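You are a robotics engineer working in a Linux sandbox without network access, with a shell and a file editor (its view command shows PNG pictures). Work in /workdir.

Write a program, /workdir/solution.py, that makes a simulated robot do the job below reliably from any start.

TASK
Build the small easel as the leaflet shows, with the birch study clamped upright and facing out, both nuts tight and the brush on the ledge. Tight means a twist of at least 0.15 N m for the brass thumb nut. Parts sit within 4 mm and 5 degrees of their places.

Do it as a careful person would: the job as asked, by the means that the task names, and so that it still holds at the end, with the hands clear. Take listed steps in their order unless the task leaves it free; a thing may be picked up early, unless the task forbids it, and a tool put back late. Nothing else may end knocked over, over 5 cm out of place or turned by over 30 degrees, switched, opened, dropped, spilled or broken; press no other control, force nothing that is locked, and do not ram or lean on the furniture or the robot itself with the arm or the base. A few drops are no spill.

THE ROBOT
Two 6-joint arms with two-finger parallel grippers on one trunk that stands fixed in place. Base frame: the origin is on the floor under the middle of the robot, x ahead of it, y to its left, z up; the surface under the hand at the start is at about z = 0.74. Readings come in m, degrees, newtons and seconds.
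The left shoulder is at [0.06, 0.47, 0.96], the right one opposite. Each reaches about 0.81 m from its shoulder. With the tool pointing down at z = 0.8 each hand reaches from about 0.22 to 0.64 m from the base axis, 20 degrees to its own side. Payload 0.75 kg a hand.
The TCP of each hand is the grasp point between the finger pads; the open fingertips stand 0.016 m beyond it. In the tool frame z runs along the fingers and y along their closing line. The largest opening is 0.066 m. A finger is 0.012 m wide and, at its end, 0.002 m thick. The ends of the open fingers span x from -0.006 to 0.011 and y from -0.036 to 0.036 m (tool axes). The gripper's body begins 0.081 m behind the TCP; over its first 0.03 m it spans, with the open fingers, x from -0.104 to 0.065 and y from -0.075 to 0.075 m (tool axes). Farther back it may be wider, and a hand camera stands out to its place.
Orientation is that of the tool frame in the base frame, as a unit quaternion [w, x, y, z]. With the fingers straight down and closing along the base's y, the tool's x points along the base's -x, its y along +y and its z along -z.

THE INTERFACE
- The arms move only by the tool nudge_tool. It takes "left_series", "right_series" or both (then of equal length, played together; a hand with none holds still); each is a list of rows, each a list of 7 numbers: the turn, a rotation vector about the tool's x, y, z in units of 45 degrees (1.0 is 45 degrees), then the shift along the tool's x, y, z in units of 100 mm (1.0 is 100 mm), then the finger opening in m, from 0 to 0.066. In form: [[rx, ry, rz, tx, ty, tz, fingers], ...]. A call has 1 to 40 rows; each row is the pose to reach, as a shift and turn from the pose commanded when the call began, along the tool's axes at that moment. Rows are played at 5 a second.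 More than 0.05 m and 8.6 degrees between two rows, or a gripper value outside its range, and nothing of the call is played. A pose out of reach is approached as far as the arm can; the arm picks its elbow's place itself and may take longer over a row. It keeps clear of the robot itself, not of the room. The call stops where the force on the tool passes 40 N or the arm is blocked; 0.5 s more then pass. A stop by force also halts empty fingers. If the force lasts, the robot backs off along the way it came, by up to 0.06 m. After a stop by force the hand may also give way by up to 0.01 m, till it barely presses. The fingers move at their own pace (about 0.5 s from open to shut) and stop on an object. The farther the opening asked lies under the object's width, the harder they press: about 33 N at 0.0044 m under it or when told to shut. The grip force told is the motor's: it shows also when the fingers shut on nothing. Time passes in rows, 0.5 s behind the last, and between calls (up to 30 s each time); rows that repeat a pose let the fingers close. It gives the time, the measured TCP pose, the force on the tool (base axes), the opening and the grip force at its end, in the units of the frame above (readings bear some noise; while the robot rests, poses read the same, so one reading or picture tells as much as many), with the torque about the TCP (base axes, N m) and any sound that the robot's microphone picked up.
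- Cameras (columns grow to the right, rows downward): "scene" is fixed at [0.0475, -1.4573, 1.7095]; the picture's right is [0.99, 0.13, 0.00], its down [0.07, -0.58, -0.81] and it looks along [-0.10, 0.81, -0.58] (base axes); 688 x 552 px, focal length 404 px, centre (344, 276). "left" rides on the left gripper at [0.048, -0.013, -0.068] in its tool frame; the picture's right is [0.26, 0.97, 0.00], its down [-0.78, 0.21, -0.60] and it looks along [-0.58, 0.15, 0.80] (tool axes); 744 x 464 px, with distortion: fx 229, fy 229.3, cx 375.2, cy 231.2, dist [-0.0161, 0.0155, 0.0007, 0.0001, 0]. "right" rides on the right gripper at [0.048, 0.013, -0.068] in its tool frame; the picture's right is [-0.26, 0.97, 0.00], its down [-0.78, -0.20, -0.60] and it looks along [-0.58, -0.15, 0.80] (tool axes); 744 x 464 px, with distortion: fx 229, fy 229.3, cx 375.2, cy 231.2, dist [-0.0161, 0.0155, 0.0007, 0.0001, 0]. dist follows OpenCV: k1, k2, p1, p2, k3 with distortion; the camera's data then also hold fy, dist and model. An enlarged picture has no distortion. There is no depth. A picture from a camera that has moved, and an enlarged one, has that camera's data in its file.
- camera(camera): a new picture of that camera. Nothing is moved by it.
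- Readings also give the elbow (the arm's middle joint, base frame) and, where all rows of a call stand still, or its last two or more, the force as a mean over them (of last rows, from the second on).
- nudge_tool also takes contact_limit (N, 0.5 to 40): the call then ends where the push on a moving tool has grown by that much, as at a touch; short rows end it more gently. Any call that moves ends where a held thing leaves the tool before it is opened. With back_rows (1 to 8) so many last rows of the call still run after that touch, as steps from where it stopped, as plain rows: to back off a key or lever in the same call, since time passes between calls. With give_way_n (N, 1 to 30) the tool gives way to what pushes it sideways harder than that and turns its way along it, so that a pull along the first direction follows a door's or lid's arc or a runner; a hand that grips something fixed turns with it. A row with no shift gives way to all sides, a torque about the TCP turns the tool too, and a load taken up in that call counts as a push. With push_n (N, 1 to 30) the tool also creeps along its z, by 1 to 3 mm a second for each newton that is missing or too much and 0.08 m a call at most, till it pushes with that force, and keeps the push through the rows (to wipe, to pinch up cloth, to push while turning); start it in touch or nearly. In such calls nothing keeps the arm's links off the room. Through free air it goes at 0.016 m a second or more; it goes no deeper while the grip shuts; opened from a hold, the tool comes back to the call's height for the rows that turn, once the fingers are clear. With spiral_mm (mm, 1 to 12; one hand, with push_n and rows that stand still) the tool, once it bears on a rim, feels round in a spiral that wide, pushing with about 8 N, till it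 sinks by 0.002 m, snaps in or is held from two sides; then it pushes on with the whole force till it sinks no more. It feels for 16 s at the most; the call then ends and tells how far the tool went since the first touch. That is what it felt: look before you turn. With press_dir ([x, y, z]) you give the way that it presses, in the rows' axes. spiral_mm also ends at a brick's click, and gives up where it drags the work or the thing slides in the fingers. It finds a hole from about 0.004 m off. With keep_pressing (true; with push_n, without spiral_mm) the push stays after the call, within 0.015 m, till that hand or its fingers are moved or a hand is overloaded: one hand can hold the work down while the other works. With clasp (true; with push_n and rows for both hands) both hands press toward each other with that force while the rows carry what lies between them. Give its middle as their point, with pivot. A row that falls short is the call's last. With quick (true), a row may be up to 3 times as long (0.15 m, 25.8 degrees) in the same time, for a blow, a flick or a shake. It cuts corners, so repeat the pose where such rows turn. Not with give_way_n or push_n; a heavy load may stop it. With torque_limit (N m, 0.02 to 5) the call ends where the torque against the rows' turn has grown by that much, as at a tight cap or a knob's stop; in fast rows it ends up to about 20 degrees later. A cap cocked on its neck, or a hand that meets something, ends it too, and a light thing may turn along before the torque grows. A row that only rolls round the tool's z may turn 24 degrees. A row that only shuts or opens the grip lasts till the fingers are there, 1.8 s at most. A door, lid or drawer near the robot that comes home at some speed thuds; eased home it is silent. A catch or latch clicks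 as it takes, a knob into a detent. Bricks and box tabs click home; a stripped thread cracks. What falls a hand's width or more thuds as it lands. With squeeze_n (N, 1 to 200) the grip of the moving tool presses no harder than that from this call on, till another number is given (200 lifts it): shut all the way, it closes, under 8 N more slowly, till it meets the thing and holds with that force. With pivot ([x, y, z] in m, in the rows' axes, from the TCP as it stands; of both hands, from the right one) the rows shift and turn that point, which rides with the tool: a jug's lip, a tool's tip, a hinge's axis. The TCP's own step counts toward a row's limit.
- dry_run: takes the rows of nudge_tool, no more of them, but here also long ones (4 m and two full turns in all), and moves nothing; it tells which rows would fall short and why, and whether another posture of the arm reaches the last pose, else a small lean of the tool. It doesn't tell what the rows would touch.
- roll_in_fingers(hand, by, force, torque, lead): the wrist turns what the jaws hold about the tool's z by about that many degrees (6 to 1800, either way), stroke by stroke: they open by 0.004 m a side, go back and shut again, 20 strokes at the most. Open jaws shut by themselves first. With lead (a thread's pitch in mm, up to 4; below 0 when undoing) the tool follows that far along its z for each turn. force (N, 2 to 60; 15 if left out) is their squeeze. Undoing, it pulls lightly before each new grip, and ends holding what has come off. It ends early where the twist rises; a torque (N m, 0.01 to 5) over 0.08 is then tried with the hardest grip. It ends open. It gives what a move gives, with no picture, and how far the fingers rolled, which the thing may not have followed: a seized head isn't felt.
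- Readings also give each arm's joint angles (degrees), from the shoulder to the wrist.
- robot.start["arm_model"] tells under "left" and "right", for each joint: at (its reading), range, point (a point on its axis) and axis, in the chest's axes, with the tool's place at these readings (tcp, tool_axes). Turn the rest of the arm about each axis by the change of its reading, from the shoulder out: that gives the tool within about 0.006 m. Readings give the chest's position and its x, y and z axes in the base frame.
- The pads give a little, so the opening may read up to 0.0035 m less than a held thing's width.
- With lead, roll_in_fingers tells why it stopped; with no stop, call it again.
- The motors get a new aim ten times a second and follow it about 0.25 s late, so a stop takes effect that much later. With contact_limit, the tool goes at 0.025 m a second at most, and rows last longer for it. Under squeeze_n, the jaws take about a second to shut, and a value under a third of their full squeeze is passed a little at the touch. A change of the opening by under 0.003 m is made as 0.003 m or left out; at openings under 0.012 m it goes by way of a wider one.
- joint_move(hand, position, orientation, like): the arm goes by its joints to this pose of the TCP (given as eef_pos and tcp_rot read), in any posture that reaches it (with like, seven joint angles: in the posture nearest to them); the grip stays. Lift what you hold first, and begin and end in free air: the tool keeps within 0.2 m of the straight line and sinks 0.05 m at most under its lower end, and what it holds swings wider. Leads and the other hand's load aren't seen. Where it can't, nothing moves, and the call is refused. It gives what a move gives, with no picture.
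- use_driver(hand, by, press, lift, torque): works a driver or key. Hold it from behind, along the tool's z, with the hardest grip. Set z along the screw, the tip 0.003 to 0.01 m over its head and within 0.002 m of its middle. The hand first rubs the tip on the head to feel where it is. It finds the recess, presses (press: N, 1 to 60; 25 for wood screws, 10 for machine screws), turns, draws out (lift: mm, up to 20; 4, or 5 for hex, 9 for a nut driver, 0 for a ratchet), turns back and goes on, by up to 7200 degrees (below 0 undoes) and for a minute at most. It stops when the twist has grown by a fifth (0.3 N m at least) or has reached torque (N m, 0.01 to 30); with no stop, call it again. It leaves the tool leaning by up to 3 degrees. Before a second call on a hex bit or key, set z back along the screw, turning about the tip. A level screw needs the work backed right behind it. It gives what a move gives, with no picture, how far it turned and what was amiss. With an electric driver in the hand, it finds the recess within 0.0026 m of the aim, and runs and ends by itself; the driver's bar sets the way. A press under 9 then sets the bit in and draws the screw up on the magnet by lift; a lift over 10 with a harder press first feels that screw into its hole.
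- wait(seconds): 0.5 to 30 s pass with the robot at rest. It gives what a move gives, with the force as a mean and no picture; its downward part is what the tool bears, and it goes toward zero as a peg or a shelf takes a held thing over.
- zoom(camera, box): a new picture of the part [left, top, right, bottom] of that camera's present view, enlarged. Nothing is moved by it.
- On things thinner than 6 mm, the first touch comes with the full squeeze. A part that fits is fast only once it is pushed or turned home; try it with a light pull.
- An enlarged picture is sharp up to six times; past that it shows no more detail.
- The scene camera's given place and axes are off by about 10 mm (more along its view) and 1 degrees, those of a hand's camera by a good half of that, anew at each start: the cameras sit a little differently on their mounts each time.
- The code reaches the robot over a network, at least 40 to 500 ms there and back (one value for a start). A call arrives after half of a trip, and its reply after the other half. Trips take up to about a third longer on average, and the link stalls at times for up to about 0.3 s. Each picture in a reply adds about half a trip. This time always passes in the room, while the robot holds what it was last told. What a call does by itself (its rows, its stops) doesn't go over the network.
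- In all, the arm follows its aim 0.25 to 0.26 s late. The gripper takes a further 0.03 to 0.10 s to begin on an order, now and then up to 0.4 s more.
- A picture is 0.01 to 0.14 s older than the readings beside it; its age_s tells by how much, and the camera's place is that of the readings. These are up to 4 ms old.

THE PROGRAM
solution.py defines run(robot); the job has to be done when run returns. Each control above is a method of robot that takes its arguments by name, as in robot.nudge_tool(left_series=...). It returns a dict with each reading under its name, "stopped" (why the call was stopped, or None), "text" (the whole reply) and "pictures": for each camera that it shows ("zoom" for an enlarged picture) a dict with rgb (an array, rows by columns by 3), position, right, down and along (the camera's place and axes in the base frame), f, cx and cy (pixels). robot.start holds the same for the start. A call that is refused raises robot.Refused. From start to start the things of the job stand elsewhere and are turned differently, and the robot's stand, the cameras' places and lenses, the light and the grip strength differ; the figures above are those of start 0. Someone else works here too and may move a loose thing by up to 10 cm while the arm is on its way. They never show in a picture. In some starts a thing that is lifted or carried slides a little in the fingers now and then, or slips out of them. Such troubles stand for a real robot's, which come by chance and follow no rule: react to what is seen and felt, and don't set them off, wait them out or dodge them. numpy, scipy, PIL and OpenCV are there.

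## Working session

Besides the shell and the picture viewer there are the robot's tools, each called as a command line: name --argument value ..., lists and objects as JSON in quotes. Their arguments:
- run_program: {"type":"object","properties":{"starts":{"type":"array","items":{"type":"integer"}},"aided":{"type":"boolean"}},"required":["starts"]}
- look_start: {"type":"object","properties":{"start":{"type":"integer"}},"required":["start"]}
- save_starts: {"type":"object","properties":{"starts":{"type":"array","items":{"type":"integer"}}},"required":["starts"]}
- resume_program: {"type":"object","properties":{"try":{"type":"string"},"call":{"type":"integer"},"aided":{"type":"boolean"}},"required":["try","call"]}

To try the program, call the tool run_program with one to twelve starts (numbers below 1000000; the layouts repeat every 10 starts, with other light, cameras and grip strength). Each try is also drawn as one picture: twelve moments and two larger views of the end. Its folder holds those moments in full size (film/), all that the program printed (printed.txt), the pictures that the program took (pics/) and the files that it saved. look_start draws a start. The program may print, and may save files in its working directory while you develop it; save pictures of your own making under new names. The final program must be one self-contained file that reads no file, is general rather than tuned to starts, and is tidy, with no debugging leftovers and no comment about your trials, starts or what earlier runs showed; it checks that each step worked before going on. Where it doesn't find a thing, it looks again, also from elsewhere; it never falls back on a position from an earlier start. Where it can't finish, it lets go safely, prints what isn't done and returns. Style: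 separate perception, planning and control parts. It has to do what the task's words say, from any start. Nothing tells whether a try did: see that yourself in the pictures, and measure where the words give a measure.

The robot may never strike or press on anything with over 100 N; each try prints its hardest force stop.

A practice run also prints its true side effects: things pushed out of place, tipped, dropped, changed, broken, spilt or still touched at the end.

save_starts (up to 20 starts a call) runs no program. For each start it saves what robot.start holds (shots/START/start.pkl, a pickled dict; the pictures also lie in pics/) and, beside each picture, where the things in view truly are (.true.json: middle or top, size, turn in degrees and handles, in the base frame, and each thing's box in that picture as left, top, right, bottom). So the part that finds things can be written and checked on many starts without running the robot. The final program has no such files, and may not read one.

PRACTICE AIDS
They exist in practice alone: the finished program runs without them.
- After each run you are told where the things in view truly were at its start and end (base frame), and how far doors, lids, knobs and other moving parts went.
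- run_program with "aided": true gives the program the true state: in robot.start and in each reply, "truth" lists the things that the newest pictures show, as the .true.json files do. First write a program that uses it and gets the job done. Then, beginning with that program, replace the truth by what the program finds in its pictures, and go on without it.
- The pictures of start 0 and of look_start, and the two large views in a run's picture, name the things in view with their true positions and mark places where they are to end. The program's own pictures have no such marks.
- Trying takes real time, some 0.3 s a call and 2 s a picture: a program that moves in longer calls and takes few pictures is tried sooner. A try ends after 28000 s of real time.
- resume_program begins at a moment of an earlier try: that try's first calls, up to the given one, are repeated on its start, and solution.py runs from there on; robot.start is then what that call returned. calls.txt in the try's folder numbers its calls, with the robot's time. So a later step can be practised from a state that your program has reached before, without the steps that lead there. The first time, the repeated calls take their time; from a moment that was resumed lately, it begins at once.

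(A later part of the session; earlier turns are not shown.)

```bash
cd /workdir; cat src/h_eyes.py src/n_skills.py
```

```text
# ============================================================================
# PERCEPTION 4: looking through the hands' cameras
# ============================================================================

FAIR, GOOD, SUPPORTED = 0.55, 0.76, 0.16


class Eyes:
    """Takes pictures, and brings what they show into the tracker."""

    def __init__(self, robot, tracker):
        self.robot, self.tracker = robot, tracker
        self.lens = {side: Picture(robot.start["pictures"][side]) for side in SIDES}
        self.tint = {side: np.zeros(2) for side in SIDES}

    def picture(self, side, points=None):
        """A picture that is enlarged on some points of the room, or the whole view."""
        lens = self.lens[side]
        middle, half = lens.size / 2, lens.size / 2
        if points is not None:
            seen = apply(inv(self.tracker.place(side + " camera")), np.reshape(points, (-1, 3)))
            pixels = np.clip(lens.project(seen), 0, lens.size)
            low, high = pixels.min(axis=0) - 8, pixels.max(axis=0) + 8
            half = half * np.clip(((high - low) / lens.size).max(), 1 / 6, 1)
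            middle = np.clip((low + high) / 2, half, lens.size - half)
        reply = self.robot.zoom(camera=side, box=[int(round(v)) for v in np.r_[middle - half, middle + half]])
        return Picture(reply["pictures"]["zoom"], self.tint[side])

    def bodies(self, side, without=()):
        """All that can hide a part from a camera: shapes and their poses in the camera's axes."""
        tracker, bodies = self.tracker, []
        for name in tracker.parts():
            if name not in without:
                bodies.append((shape_of(name), tracker.place(name)))
        for arm in (side, OTHER[side]):
            bodies.append((finger_shadows(round(1000 * tracker.opening[arm])), tracker.place(arm)))
        frames = tracker.linkage(OTHER[side]).frames(tracker.angles(OTHER[side]))
        bodies += [(HANDS[OTHER[side]], frames[6]), (LINKS[1], frames[1]), (LINKS[2], frames[2])]
        back = inv(tracker.place(side + " camera"))
        return [(shape, back @ place) for shape, place in bodies]

    def shadows(self, side, name):
        return [solid for shape, place in self.bodies(side, (name,)) for solid in shape.solids_at(place, 0.0003)]

    def calibrate(self, side):
        """Learns how the camera is mounted from the ends of its own fingers."""
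        tracker, camera = self.tracker, side + " camera"
        tips = finger_tips(tracker.opening[side])
        picture = self.picture(side, apply(tracker.place(side), tips.corners * [1.5, 1.25, 1]))
        fit = fit_shape(picture, tips, *tracker.belief(camera, side))
        if fit and fit.quality > GOOD:
            tracker.take(camera, side, fit)
            return True
        return False

    def balance(self, side, picture):
        """Takes the board's colour as grey from now on."""
        grid = np.stack(np.meshgrid(*(np.linspace(-0.9, 0.9, 30) * half for half in BOARD_HALF), [0]), axis=-1).reshape(-1, 3)
        points = apply(self.tracker.belief(side + " camera", "board")[0], grid)
        points = points[(points[:, 2] > 0.05) & picture.contains(picture.project(points), 2)]
        points = points[~hidden(points, self.shadows(side, "board"))]
        if len(points) > 100:
            self.tint[side] = picture.tint = picture.tint + np.median(picture.hues(picture.sample(picture.project(points)[None])[0]), axis=1)

    def fit(self, side, picture, name, slack, move=np.eye(4)):
        prior, covariance = self.tracker.belief(side + " camera", name)
        return fit_shape(picture, shape_of(name), prior @ move, covariance + slack, self.shadows(side, name))

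    def slips(self, name):
        """Long ways that a held part may have slid between the fingers or swung round them, in its own axes. The least come first."""
        pinch, shape = inv(self.tracker.local[name]) @ shift(*PINCH), shape_of(name)
        slides = 0.015 * np.array(list(itertools.product(range(-4, 5), repeat=3)))
        lengths, inside = np.linalg.norm(slides, axis=1), np.all(np.abs(pinch[:3, 3] - slides - shape.centre) < shape.size / 2 + 0.004, axis=1)
        moves = [(length / 0.015, shift(*slide)) for slide, length in zip(slides[inside], lengths[inside])
                 if 0 < length < 0.064 and abs(slide @ pinch[:3, 1]) < 0.3 * length]
        moves += [(abs(steps) - 0.1, pinch @ ry(18 * steps) @ inv(pinch)) for steps in range(-4, 5) if steps]
        return [move for _, move in sorted(moves, key=lambda entry: entry[0])]

    def slacks(self, name):
        """How far a part may have got from where it was: left alone, after a touch, and after a slip or a push."""
        shape, tracker = shape_of(name), self.tracker
        parent = tracker.parent[name]
        if parent in SIDES:
            carry = adjoint(inv(tracker.local[name]) @ shift(*PINCH))
            widths = (0.1, 0.1), ((1.2, 0.2, 1.2), (0.6, 2, 0.6)), ((5, 1, 5), (4, 9, 3))
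            return [carry @ spread(*width) @ carry.T for width in widths]
        if parent == "base" and kind(name) in ("upright", "mast"):
            carry = adjoint(shift(z=0.02))
            return [carry @ spread(*width) @ carry.T for width in ((0.02, 0.02), (0.3, 0.3), ((0.3, 0.3, 3), 2))]
        if parent == "base":
            widths = (0.02, 0.02), (0.3, 0.3), (3, 3)
        elif name in ("base", "board"):
            widths = (0, 0), ((0.5, 0.5, 0), (0, 0, 0.2)), ((7, 7, 0), (0, 0, 4))
        else:
            widths = (0.02, 0.02), ((1.5, 1.5, 0.1), (0.1, 0.1, 1)), ((8, 8, 3), (5, 5, 8))
        return [shape.spread(*width, inv(tracker.place(name))) for width in widths]

    def measure(self, side, picture, name, touched=False):
        """Refines a part's pose, and tells whether the picture confirmed it. None where too little of the part is in view.
        A poor fit widens the search, but not on a mere glimpse of the base, whose edges are easily taken for those of the ledge."""
        def worth(fit):
            return fit.quality - 0.35 * (touched and name != "base" and fit.support < SUPPORTED)

        slacks = self.slacks(name)
        best, used = self.fit(side, picture, name, slacks[touched]), slacks[touched]
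        if best is None or best.count < 12:
            return None
        count, tries = best.count, []
        if worth(best) < (GOOD if touched else FAIR) and (name != "base" or count > 110):
            tries.append((np.eye(4), 0 if touched else FAIR + 0.1, False))
        if touched and self.tracker.parent[name] in SIDES:
            tries += [(move, GOOD, True) for move in self.slips(name)]
        for move, least, slipped in tries:
            if not slipped or worth(best) < FAIR + 0.05:
                wide = self.fit(side, picture, name, slacks[2], move)
                if wide and worth(wide) > max(worth(best) + 0.1, least) and wide.count > 0.6 * count:
                    best, used = wide, slacks[2] * (25 if slipped else 1)
        sound = worth(best) > FAIR
        if sound:
            self.tracker.loosen(name, used)
            self.tracker.take(side + " camera", name, best)
        return sound

    def look(self, side, names, points, touched=()):
        """Measures the base and the named parts in a new picture of some points. Gives the parts that it showed."""
        picture = self.picture(side, points)
        names = [name for name in dict.fromkeys(["base", *names]) if self.tracker.knows(name)]
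        return {name for name in names if self.measure(side, picture, name, name in touched)}

    def whole(self, name, grow=0.008):
        """Points of the room that enclose a part."""
        shape = shape_of(name)
        corners = shape.corners.reshape(-1, 3)
        return apply(self.tracker.place(name), corners + np.sign(corners - shape.centre) * grow)

    def rest(self, name):
        """Tells the tracker that a part lies flat, where it seems to and is well on the board or, for the brush, on its rests."""
        tracker = self.tracker
        place = tracker.place(name)
        flat, middle = flat_near(name, place), middle_of(name, place)
        bearer, reach = np.eye(4), BOARD_HALF - min(0.03, shape_of(name).size.max() / 2)
        if name == "brush":
            bearer, reach, flat[2, 3] = RESTS, (0.008, 0.03), BOARD_TOP + REST_HEIGHT
        inside = name in ("base", "board") or np.all(np.abs(apply(inv(tracker.place("board") @ bearer), middle)[:2]) < reach)
        rise, tilt = middle[2] - middle_of(name, flat)[2], 12 if kind(name) == "nut" else 6
        if inside and (name == "base" or apart(flat, place)[1] < tilt and -0.015 < rise < 0.005):
            axes = pose(inv(flat), shape_of(name).centre)
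            tracker.assume("room", name, flat, spread((200, 200, 0.25), (0.12, 0.12, 200)), axes)

    def shown(self, side, covered, points):
        """Which points (camera axes) are in the camera's whole view, and not at a covered pixel."""
        pixels = self.lens[side].project(points)
        inside = self.lens[side].contains(pixels, 12) & (points[..., 2] > 0.02)
        columns, rows = np.moveaxis(pixels * inside[..., None], -1, 0).astype(int)
        return inside & ~covered[rows, columns]

    def identify(self, side, name, guesses, least):
        """Enlarges the spot of some guesses (poses in the room) and enters the one that fits, if any does."""
        tracker, shape, camera = self.tracker, shape_of(name), side + " camera"
        reach = np.array(list(itertools.product((-0.014, 0.014), repeat=3)))
        picture = self.picture(side, apply(guesses[0], shape.corners).reshape(-1, 1, 3) + reach)
        back, others = inv(tracker.place(camera)), self.shadows(side, name)
        doubt = shape.spread(8 if name == "base" else 3.5, 3 if shape.size.max() > 0.1 else 8)
        enough = FAIR + (0.07 if kind(name) == "nut" else 0.17)

        def best_of(places):
            fits = [fit_shape(picture, shape, back @ place, doubt, others) for place in places]
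            whole = [fit for fit in fits if fit and fit.count > (least - 0.25) * len(Outline(picture, shape, fit.place))]
            return max(whole, key=lambda fit: fit.quality, default=None)

        fit = best_of(guesses)
        if kind(name) == "nut" and not (fit and fit.quality > enough):
            fit = best_of(guesses + leaning_nuts(guesses[0]))
        if not (fit and fit.quality > enough):
            return False
        tracker.add(name, "room", tracker.place(camera) @ fit.place, shape.spread(40, 10))
        tracker.take(camera, name, fit)
        self.rest(name)
        return True

    def search(self, side, picture, name, covered, thorough):
        """Looks for a part anywhere in the whole view: lying in its usual way or, if thorough, in any.
        Gives the poses at which it may lie but does not show well enough."""
        tracker, camera, hints = self.tracker, self.tracker.place(side + " camera"), []
        solids = [solid for part in tracker.parts() if part not in ("board", name) and tracker.parent[part] != name
                  for solid in shape_of(part).solids_at(tracker.belief(side + " camera", part)[0])]
        if tracker.knows("board") and name not in STANDS:
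            solids += FITTINGS.solids_at(tracker.belief(side + " camera", "board")[0])
        zone = zone_over(tracker.place("board"), 0.12 if thorough else 0.03) if tracker.knows("board") else zone_over(IN_FRONT, 0.1)
        explained = covered | silhouette(picture, solids)
        guesses = candidates(picture, camera, name, explained, 4 if thorough else 1, zone)
        if name in STANDS:
            guesses = [tracker.place("board") @ stand for stand in STANDS[name]] + (guesses if thorough or name != "study" else [])
        if name in tracker.lost:
            guesses = guesses[:8] + [tracker.lost[name]] + guesses[8:]
        least = 0.6 if name == "base" else 0.75 if thorough else 0.9
        for _ in range(4 if thorough else 3 if name in tracker.lost else 2):
            near = [np.linalg.norm(middle_of(name, guess)[:2] - middle_of(name, guesses[0])[:2]) < 0.04 for guess in guesses]
            if guesses and self.shown(side, covered, apply(inv(camera) @ guesses[0], shape_of(name).point)).mean() < least:
                hints.append(guesses[0])
            elif guesses and self.identify(side, name, list(itertools.compress(guesses, near))[:8], least):
                return []
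            guesses = [guess for guess, tried in zip(guesses, near) if not tried]
        return hints[:1]

    def covered(self, side, own=False):
        """The pixels of the whole view that the robot covers, or only the camera's own hand."""
        bodies = self.bodies(side, self.tracker.parts())[:1 if own else None]
        return silhouette(self.lens[side], [solid for shape, place in bodies for solid in shape.solids_at(place)])

    def survey(self, side, wanted, thorough=False):
        """Measures all known parts in the whole view and searches it for the wanted ones.
        Gives points of the room that deserve a better look."""
        tracker, picture, hints = self.tracker, self.picture(side), []
        covered = self.covered(side)[:picture.size[1], :picture.size[0]]
        if not tracker.knows("base"):
            hints = [apply(place, SHAPES["base"].point) for place in self.search(side, picture, "base", covered, False)]
        if not tracker.knows("base"):
            return hints
        if not tracker.knows("board"):
            tracker.add("board", "room", tracker.place("base") @ BOARD_FROM_BASE, spread((12, 12, 0.05), (0.02, 0.02, 2)))
        self.balance(side, picture)
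        for name in ["base", "board"] + [name for name in tracker.children("room") if name not in ("base", "board")]:
            self.measure(side, picture, name)
        for name in wanted:
            if not tracker.knows(name):
                hints += [apply(place, shape_of(name).point) for place in self.search(side, picture, name, covered, thorough)]
        return hints


# ============================================================================
# CONTROL 2: moving about, looking, and handling a part
# ============================================================================


class Handling:
    def __init__(self, robot):
        self.robot, self.tracker = robot, Tracker(np.round(robot.start["chest position"], 3))
        self.arms = {side: Arm(robot, self.tracker, side) for side in SIDES}
        for side in SIDES:
            self.arms[side].partner = self.arms[OTHER[side]]
        self.eyes, self.planner = Eyes(robot, self.tracker), Planner(self.tracker)

    # ---- moving about

    def drive(self, side, goals, gap=-0.002):
        """Goes to the first of some postures that has a gap round it and a free way to it. Tells whether there was one."""
        for goal in goals:
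            route = np.isfinite(goal).all() and self.planner.route(side, goal, gap)
            if route:
                if not self.arms[side].follow(route[0], np.interp(route[1], (0.005, FAR), (SLOW, FAST))):
                    raise Trouble(f"the {side} arm was stopped on its way")
                return True
        return False

    def park(self, side):
        return self.drive(side, self.arms[side].solve(RESTING[side]))

    def travel(self, side, tools):
        """Goes to the first of some poses of the tool that it can, with an idle other arm sent home if that stands in the way."""
        goals, idle = self.arms[side].solve(np.array(tools)), not self.tracker.held(OTHER[side])
        if not (self.drive(side, goals) or idle and self.park(OTHER[side]) and self.drive(side, goals)):
            raise Trouble(f"the {side} arm has no free way")

    def make_way(self, side, tools):
        """Sends the other arm home if it stands near some poses of this one."""
        postures = self.arms[side].solve(np.array(tools))
        space = self.planner.space(side, self.planner.arm(OTHER[side]))
        if space.gaps(postures[np.isfinite(postures).all(axis=1)], FULLY_OPEN).min(initial=FAR) < 0.025:
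            self.park(OTHER[side])

    # ---- looking

    def watch(self, side, focus, names=(), busy=(), **options):
        """Brings a camera to where it sees the named parts near a focus, clear of some poses (busy) of the other tool."""
        subjects = [(shape_of(name), self.tracker.place(name)) for name in names]
        postures = [self.arms[OTHER[side]].solve(tool) for tool in busy]
        bodies = [body for angles in postures if np.isfinite(angles).all() for body in self.planner.arm(OTHER[side], angles)]
        return self.drive(side, self.planner.view(side, focus, subjects, busy=bodies, **options)[:5])

    def calibrate(self, side):
        self.arms[side].anchor()
        for opening in (0.03, FULLY_OPEN):
            self.arms[side].grip(opening)
            self.eyes.calibrate(side)

    def find(self, names):
        """Looks over the board, each time where it has been seen least, till the named parts are known."""
        tracker, eyes = self.tracker, self.eyes
        grid = np.stack(np.meshgrid(*(np.arange(-half, half + 0.01, 0.025) for half in BOARD_HALF + 0.025), [0.01]), -1).reshape(-1, 3)
        wants, lookers = np.ones(len(grid)), [side for side in SIDES if not tracker.held(side)]
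        for count in range(16):
            missing = [name for name in names if not tracker.knows(name)]
            if not missing:
                return
            points, views = apply(tracker.place("board") if tracker.knows("board") else IN_FRONT, grid), {}
            for side in lookers:
                if self.arms[side].fingers < FULLY_OPEN:
                    self.arms[side].grip(FULLY_OPEN)
                views[side] = self.planner.overview(side, points, wants, functools.partial(eyes.shown, side, eyes.covered(side, own=True)))
            side = max(views, key=lambda side: views[side][1])
            if self.drive(side, views[side][0][:2]) or self.park(OTHER[side]) and self.drive(side, views[side][0]):
                wants[eyes.shown(side, eyes.covered(side), apply(inv(tracker.place(side + " camera")), points))] *= 0.15
                for hint in eyes.survey(side, missing, thorough=count > 7):
                    near = np.linalg.norm(points[:, None, :2] - hint[::5, :2], axis=2).min(axis=1) < 0.04
                    wants[near] = 30 * np.median(wants) / max(1, near.sum()) ** 0.5
        missing = [name for name in names if not tracker.knows(name)]
        if missing:
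            raise Missing("cannot find: " + ", ".join(missing))

    def sight(self, side, name):
        """Measures a part from where the camera is. Tells whether it was seen."""
        return name in self.eyes.look(side, [name], self.eyes.whole(name), [name])

    def visit(self, name):
        """Measures a part from a good viewpoint. Tells whether it was seen."""
        middle, near = middle_of(name, self.tracker.place(name)), 0.1 + 0.3 * shape_of(name).size.max()
        sides = sorted(SIDES, key=lambda side: abs(SHOULDERS[side][1, 3] - middle[1]))
        return any(self.watch(side, middle, [name], distances=(near, 0.33), elevations=(20, 85)) and self.sight(side, name)
                   for side in sides if not self.tracker.held(side))

    def locate(self, name):
        """The same, but a part that is not there is forgotten."""
        if not self.visit(name):
            self.tracker.forget(name)
            raise Trouble(f"the {name} is not where it was")

    def check_hold(self, side, name):
        """Measures a held part, with the other hand's camera if its own does not show it."""
        other, middle = OTHER[side], middle_of(name, self.tracker.place(name))
        if not (self.sight(side, name) or self.watch(other, middle, [name], distances=(0.18, 0.33)) and self.sight(other, name)):
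            raise Trouble(f"the {name} is not seen in the fingers")

    # ---- taking and letting go

    def reach_for(self, side, name, grasp):
        """Brings the open fingers round a part, measuring it on the way."""
        tracker, arm, planned, opening = self.tracker, self.arms[side], self.tracker.place(name), grasp.openings[0]
        parent = tracker.parent[name]

        def target(back):
            return tracker.place(name) @ grasp.poses[0] @ shift(z=-back)

        def look_from(back):
            arm.settle(target(back), 0.004 if back > 0.03 else 0.002)
            if not self.sight(side, name) and parent == "room" and name != "base" and back > 0.03:
                self.locate(name)
                raise Trouble(f"the {name} does not show from the hand")
            if np.linalg.norm(apply(tracker.place(name) - planned, grasp.poses[0][:3, 3])) > (0.015 if parent == "room" else 0.03):
                raise Trouble(f"the {name} has moved")

        if parent not in SIDES:
            self.make_way(side, [target(0), target(STAND_OFF), shift(z=LIFT) @ target(0)])
        if arm.fingers > opening + 0.003:
            arm.grip(opening)
        far = max(self.planner.stand_off(side, target(0), opening), 0.08 * (parent in SIDES))
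        near = min(far, STAND_OFF)
        self.travel(side, [target(far), target(near)])
        arm.grip(opening)
        if apart(arm.tool(), target(0))[0] > near + 0.02:
            look_from(far)
        look_from(near)
        arm.settle(target(near), 0.004, loose=target(0)[:3, 2])
        look_from(0.02)
        if arm.settle(target(0.02), 0.002) > 0.005 or arm.settle(target(0), 0.0015) > 0.004:
            self.let_go(side, opening)
            raise Trouble(f"the fingers do not get round the {name}")

    def close_on(self, side, name, grasp):
        self.reach_for(side, name, grasp)
        if not -0.0045 < self.arms[side].grip(0) - grasp.widths[0] < 0.003:
            self.let_go(side, grasp.openings[0])
            raise Trouble(f"the fingers did not close on the {name}")

    def take(self, side, name, grasp):
        self.close_on(side, name, grasp)
        hold = hold_of(name, grasp.poses[0])
        carry = adjoint(hold @ shift(*PINCH))
        self.tracker.add(name, side, inv(hold), carry @ spread((2, 0.7, 2), (2.5, 3, 1.5)) @ carry.T)

    def let_go(self, side, opening=None):
        """Opens the fingers and draws them back. What they held stays where it is."""
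        tracker, arm, name = self.tracker, self.arms[side], self.tracker.held(side)
        if arm.fingers == 0:
            arm.relax()
        if name:
            tracker.attach(name, "room")
        arm.grip(opening or opening_for(tracker.opening[side]))
        arm.line(arm.tool() @ shift(z=-self.planner.stand_off(side, arm.tool(), arm.fingers)), free=False)

    def pick_up(self, side, name, grasp):
        """Lifts a part, and sets it down again if it does not come up as it should. The study would fall over, so it stays in the hand."""
        arm, tracker = self.arms[side], self.tracker
        self.take(side, name, grasp)
        below, hold = arm.tool(), tracker.local[name]
        try:
            if not arm.line(shift(z=LIFT) @ below):
                raise Trouble(f"the {name} did not come up")
            self.check_hold(side, name)
            if apart(tracker.local[name], hold)[1] > 20:
                raise Trouble(f"the {name} has swung in the fingers")
        except Trouble:
            if arm.holds() and name != "study":
                arm.line(below, CREEP, free=False)
                self.let_go(side)
            if not arm.holds():
                tracker.forget(name)
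            raise

    def hand_over(self, side, name, step):
        self.travel(side, [step.place @ inv(self.tracker.local[name])])
        self.sight(side, name)
        self.take(OTHER[side], name, step.grasp)
        self.let_go(side)
        self.check_hold(OTHER[side], name)

    def lay(self, side, name, step):
        tracker, arm = self.tracker, self.arms[side]

        def target(height):
            return shift(z=height) @ step.place @ inv(tracker.local[name])

        self.make_way(side, [target(0), target(LIFT), target(0) @ shift(z=-STAND_OFF)])
        self.travel(side, [target(LIFT)])
        self.eyes.look(side, ["board", name], self.eyes.whole(name, 0.1), [name])
        arm.settle(target(0.012), 0.002)
        self.sight(side, name)
        arm.line(target(-0.003), CREEP, free=False)
        self.let_go(side)
        tracker.add(name, "room", flat_near(name, tracker.place(name)), shape_of(name).spread(2, 2))
        if not self.sight(side, name):
            self.locate(name)
        self.eyes.rest(name)
```

```bash
cd /workdir; cat src/o_seating.py src/p_job.py
```

```text
# ============================================================================
# CONTROL 3: seating a part on the easel, with the other hand's camera watching
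# ============================================================================


class Seating:
    """One attempt to lower a held part onto its seat."""

    def __init__(self, handling, name, place):
        self.handling, self.tracker, self.planner, self.name = handling, handling.tracker, handling.planner, name
        self.side, self.fitting = self.tracker.parent[name], FITTINGS_OF[kind(name)]
        self.arm, self.seat = handling.arms[self.side], inv(self.tracker.place("base")) @ place
        self.tips = np.outer(self.fitting.tips, EY)
        self.guides, self.views = sorted({guide for gate in self.fitting.gates for guide in self.guides_at(gate)}), []

    def guides_at(self, height):
        return self.planner.posts(self.name, self.seat, height) or ["ledge" if self.tracker.parent.get("ledge") == "base" else "base"]

    def place(self, height):
        return self.planner.over_seat(self.name, self.seat, height)

    def tool(self, height):
        return self.place(height) @ inv(self.tracker.local[self.name])

    def offsets(self):
        return self.planner.offsets(self.name, self.seat)

    def height(self):
        return self.offsets()[:, 2].mean()

    def astray(self):
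        """How far the part is off its way down, and by how much it is turned."""
        return np.abs(self.offsets()[:, :2]).max(), apart(self.tracker.place(self.name), self.place(0))[1]

    def doubt(self):
        """How uncertain it is where the part is across its way down."""
        across, deviations = (inv(self.planner.easel()) @ self.tracker.place(self.name))[:2, :3], []
        slopes = [across @ np.c_[np.eye(3), -skew(point)] for point in (*self.tips, self.tips.mean(axis=0))]
        for guide in self.guides_at(self.height()):
            covariance = self.tracker.belief(guide, self.name)[1]
            deviations.append(min(np.linalg.eigvalsh(slope @ covariance @ slope.T)[-1] for slope in slopes) ** 0.5)
        return max(deviations)

    def new_view(self, height):
        """Brings the other hand's camera to a new view of the tips at about this height."""
        watcher, top = OTHER[self.side], self.fitting.top
        busy = [self.tool(level) for level in np.linspace(0, top, 2 + int(top / 0.04))] + [self.tool(0) @ shift(z=-STAND_OFF)]
        near = 0.09 + 0.8 * np.ptp(self.fitting.tips)
        self.handling.watch(watcher, self.place(height)[:3, 3], [self.name] + self.guides, busy, distances=(near, 0.32), used=self.views)
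        self.views.append(self.tracker.place(watcher + " camera")[:3, 3])

    def inspect(self, touched=(), wide=False):
        """Measures the part and what guides it with both cameras. Tells whether the part was seen."""
        eyes, names, touched = self.handling.eyes, self.guides + [self.name], set(touched)
        margin = np.array(list(itertools.product((-1, 1), repeat=3))) * (0.07 if wide else 0.04)
        around = (apply(self.tracker.place(self.name), self.tips)[:, None] + margin).reshape(-1, 3)
        seen = eyes.look(self.side, names, np.vstack([eyes.whole(self.name), around]), touched)
        seen |= eyes.look(OTHER[self.side], names, np.vstack([eyes.whole(self.name), around]) if wide else around, touched - seen)
        return self.name in seen

    def line_up(self, height):
        """Holds the part right over its way down."""
        for attempt in range(7):
            tips, leeway = apply(self.tracker.local[self.name], np.vstack([self.tips, 0.05 * EZ])), self.fitting.leeway * (1 + 0.1 * attempt)
            if self.arm.settle(self.tool(height), 0.35 * leeway, tips, self.planner.easel()[:3, 2]) > BLOCKED:
                raise Trouble(f"something holds the {self.name} back")
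            if not self.inspect() or self.doubt() > 0.45 * leeway:
                self.new_view(height)
            elif self.astray()[0] + 1.2 * self.doubt() < leeway and self.astray()[1] < 1.2 + 0.2 * attempt:
                return
        raise Trouble(f"the {self.name} cannot be lined up")

    def lower(self, height):
        """Lowers the part, which may rub. Tells whether it got there."""
        self.arm.line(self.tool(height), CREEP if self.height() - height < 0.03 else SLOW, free=False)
        self.inspect(["base", self.name, *self.guides])
        return self.height() < max(height, self.fitting.drop) + 0.0025

    def pass_gate(self, gate):
        """Lines the part up over a hole or a post and lowers it past that; from the last one in stages down to its seat."""
        fitting = self.fitting
        levels = [gate - 0.008] if gate > 0.015 else []
        if gate == fitting.gates[-1]:
            levels += list(np.linspace(fitting.drop - 0.003, gate - 0.008, 1 + int(gate / 0.035), endpoint=False)[::-1])
        self.line_up(gate + fitting.drop + 0.005)
        return all(self.lower(level) or self.lower(level) for level in levels)

    def run(self):
        first = self.fitting.gates[0] + self.fitting.drop
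        self.handling.make_way(self.side, [self.tool(0), self.tool(self.fitting.top), self.tool(0) @ shift(z=-STAND_OFF)])
        if self.planner.progress(self.name) == "loose":
            self.handling.travel(self.side, [self.planner.approach(self.name) @ self.tool(0)])
        self.new_view(first)
        self.inspect([self.name], wide=True)
        for _ in range(3):
            if all(map(self.pass_gate, self.fitting.gates)):
                return
            self.arm.line(self.tool(first + 0.012), free=False)
            self.new_view(first)
            self.inspect([self.name], wide=True)
        raise Trouble(f"the {self.name} does not go down")


# ============================================================================
# THE JOB
# ============================================================================


class Job(Handling):
    def __init__(self, robot):
        super().__init__(robot)
        self.tight = set()

    # ---- trying till it works

    @contextlib.contextmanager
    def attempt(self, action):
        """Tells the planner whether an action worked."""
        self.planner.setbacks[action] += 1
        yield
        self.planner.setbacks.clear()

    def recover(self):
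        """Frees the hands that carry nothing, and makes sure of where the easel stands."""
        for side, arm in self.arms.items():
            name = self.tracker.held(side)
            if name and not arm.holds():
                self.tracker.forget(name)
            if arm.fingers == 0 and not self.tracker.held(side):
                self.let_go(side)
        if self.tracker.knows("base") and not (any(self.sight(side, "base") for side in SIDES) or self.visit("base")):
            self.tracker.forget("base")
        self.find(["base"])

    def persist(self, what, done, step, tries=14):
        troubled, searches = False, 0
        for _ in range(tries):
            try:
                if troubled:
                    self.recover()
                troubled = False
                if done():
                    return
                step()
            except (Trouble, self.robot.Refused) as trouble:
                troubled, searches = True, searches + isinstance(trouble, Missing)
                if searches > 3:
                    raise
                print("Trying again:", trouble)
        if troubled or not done():
            raise Trouble(what)

    # ---- fitting parts

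    def seat(self, side, name, step):
        tracker, seating = self.tracker, Seating(self, name, step.place)
        self.planner.tried[name].append(seating.tool(0))
        seating.run()
        if kind(name) == "nut":
            tracker.attach(name, "base")
            return
        self.let_go(side)
        tracker.add(name, "base", inv(tracker.place("base")) @ seating.place(0), shape_of(name).spread(1.5, 1.2))
        if not [watcher for watcher in SIDES if self.sight(watcher, name)] or self.planner.progress(name) != "seated":
            self.locate(name)
        if self.planner.progress(name) != "seated":
            tracker.attach(name, "room")
            raise Trouble(f"the {name} does not sit in its place")

    def advance(self, name, steps=None):
        """Takes one step with a part towards its seat."""
        self.find(["base", name])
        held, progress = self.tracker.parent[name] in SIDES, self.planner.progress(name)
        if progress == "seated" and not held:
            return self.tracker.attach(name, "base")
        plan = self.planner.next_step(name, steps) if held else self.planner.first_step(name, steps)
        if not plan:
            self.planner.setbacks["no way"] += 1
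            if not held:
                self.locate(name)
                self.eyes.rest(name)
            raise Trouble(f"there is no way to handle the {name}")
        side, grasp, step = plan
        with self.attempt(step.action if held else "pick up"):
            if held:
                {"seat": self.seat, "hand over": self.hand_over, "lay": self.lay}[step.action](side, name, step)
            else:
                (self.take if progress == "entered" else self.pick_up)(side, name, grasp)

    def fitted(self, name):
        return self.tracker.parent.get(name) == "base"

    def fit(self, name):
        self.persist(f"the {name} is not fitted", lambda: self.fitted(name), lambda: self.advance(name))

    def screw_on(self, name):
        def step():
            if not any(map(self.tracker.held, SIDES)):
                self.easel_to_station(1.6)
            if self.fitted(name):
                Screwing(self, name).run()
                self.tight.add(name)
            else:
                self.advance(name)

        self.persist(f"the {name} is not tight", lambda: name in self.tight, step, 18)

    def make_handy(self, name):
        """Moves a nut that the finished frame would put out of reach."""
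        later, lane = self.planner.foresee()

        def allowed(places, gap=0.025):
            clear = Obstacles([(SHAPES["base"], place) for place in lane[::3]]).gaps_of(shape_of(name), places) > gap
            return clear & later.handy(name, places)

        def done():
            place = self.tracker.parent.get(name) == "room" and self.tracker.place(name)
            return np.any(place) and place[2, 2] > 0.97 and allowed(place[None], 0.005)[0]

        steps = functools.partial(self.planner.lay_aside, allowed=allowed), *self.planner.ways_down()
        with contextlib.suppress(Trouble):
            if not done():
                self.locate(name)
        with contextlib.suppress(Trouble):
            self.persist(f"the {name} is not put by", done, lambda: self.advance(name, steps), 8)
        self.put_down()

    def put_down(self):
        """Lays down what the hands hold."""
        for name in filter(None, [self.tracker.held(side) for side in SIDES]):
            self.persist(f"the {name} cannot be put down", lambda: self.tracker.parent.get(name) not in SIDES,
                         lambda: self.advance(name, self.planner.ways_down()), 5)

    # ---- dragging

    def drag(self, name, places, tolerance):
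        """Drags a part through as many of some poses (in the axes of what bears it) as one grasp allows."""
        tracker = self.tracker
        bearer = tracker.parent[name]
        plan = self.planner.grasp_along(name, tracker.place(bearer) @ places)
        if not plan:
            self.planner.setbacks["no way"] += 1
            raise Trouble(f"there is no way to drag the {name}")
        side, grasp, count = plan
        with self.attempt("drag"):
            self.close_on(side, name, grasp)
            busy = [tracker.place(bearer) @ place @ grasp.poses[0] for place in places[count - 1::-3]]
            focus = middle_of(name, tracker.place(bearer) @ places[count // 2]) + 0.05 * EZ * (name == "base")
            self.watch(OTHER[side], focus, ["base", "study"], busy + [busy[0] @ shift(z=-STAND_OFF)], distances=(0.25, 0.45), elevations=(20, 65))
            dragging = Dragging(self, side, name)
            dragging.along(places[:count], tolerance if count == len(places) else DRAGS[name].stage / 3)
            self.let_go(side)
            dragging.inspect()

    def mark_home(self):
        """Notes where the easel stands before anything is dragged."""
        self.tracker.add("home", "base", np.eye(4), spread(0.01, 0.01))
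        self.tracker.attach("home", "room")

    def centre_study(self, tolerance=0.0018):
        """Slides the study along the ledge till it is in front of the mast. Till its leading edge has passed
        the far upright, it is held off the posts by a turn about the near one."""
        tracker, seat, pivot = self.tracker, SOCKETS @ FITTINGS_OF["study"].seats[0], shift(y=-POST_GAP)

        def done():
            tracker.loosen("study", SHAPES["study"].spread((0.5, 2, 0.3), 0.3))
            if not self.visit("study"):
                raise Trouble("the study is not seen")
            return abs(tracker.local["study"][1, 3]) < tolerance

        def step():
            offset = tracker.local["study"][1, 3]
            ways = np.linspace(offset, 0, 2 + int(abs(offset) / 0.0028))[1:]
            held_off = seat @ pivot @ rz(1.1) @ inv(pivot)
            self.drag("study", np.array([(held_off if y < -0.01 else seat @ ry(1.7)) @ shift(y=y) for y in ways]), 0.0012)

        self.persist("the study is not in the middle", done, step, 8)

    def easel_to_station(self, content=0.4):
        """Drags the easel to where an arm can get right above its studs, or as near as the board allows.
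        With each try, it is content with more strain."""
        tracker, planner, bounds = self.tracker, self.planner, itertools.count(content, 0.35)

        def done():
            cost = planner.nut_costs(tracker.place("base")[None])[0]
            return cost < next(bounds) or cost < 5 and len(planner.lane(tracker.place("home"), planner.nut_costs)) < 3

        def step():
            lane = planner.lane(tracker.place("home"), planner.nut_costs)
            self.drag("base", lane[len(lane) > 1:], 0.006)

        self.persist("the studs are out of reach", done, step, 8)

    def easel_home(self):
        """Drags the easel back to where it stood. With each try, it is content with being further off."""
        tracker, bounds = self.tracker, itertools.count(0.001, 0.003)

        def done():
            far, turned = apart(tracker.place("base"), tracker.place("home"))
            return far < max(next(bounds), 0.004) and turned < 4.5

        def step():
            home = tracker.place("home")
            lane = self.planner.lane(home, lambda places: 500 * np.linalg.norm((places - home)[:, :3, 3], axis=1))
            self.drag("base", lane[len(lane) > 1:], 0.0025)

        if tracker.knows("home"):
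            self.persist("the easel is not back in its place", done, step, 8)

    def try_to(self, step, *arguments):
        """Does a step on which the later ones do not depend."""
        try:
            step(*arguments)
        except Trouble as trouble:
            print("Not done:", trouble)
            self.recover()

    # ---- the order of things

    def prepare(self):
        for side in SIDES:
            self.calibrate(side)
        for side in SIDES:
            self.eyes.survey(side, [])
        self.find(["base", *LOOSE_PARTS])

    def withdraw(self):
        for side in SIDES + SIDES[:1]:
            self.park(side)

    def steps(self):
        yield self.prepare
        for name in NUTS:
            yield functools.partial(self.make_handy, name)
        for name in FRAME:
            yield functools.partial(self.fit, name)
            if name == "study":
                yield self.mark_home
                yield self.centre_study
        yield self.easel_to_station
        for name in NUTS:
            yield functools.partial(self.screw_on, name)
        yield functools.partial(self.try_to, self.easel_home)
        yield functools.partial(self.try_to, self.centre_study, 0.0026)
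        yield functools.partial(self.fit, "brush")
        yield self.withdraw

    def give_up(self):
        """Leaves things as safe and tidy as it can, and tells what is missing."""
        for step in (self.recover, self.put_down, self.easel_home, self.withdraw):
            with contextlib.suppress(Trouble, self.robot.Refused):
                step()
        missing = [name for name in (*FRAME, "brush") if not self.fitted(name)] + [name for name in NUTS if name not in self.tight]
        print("Not in place or not tight:", ", ".join(missing) or "nothing")


def run(robot):
    job = Job(robot)
    try:
        for step in job.steps():
            step()
    except (Trouble, robot.Refused) as trouble:
        print("Not done:", trouble)
        job.give_up()
```

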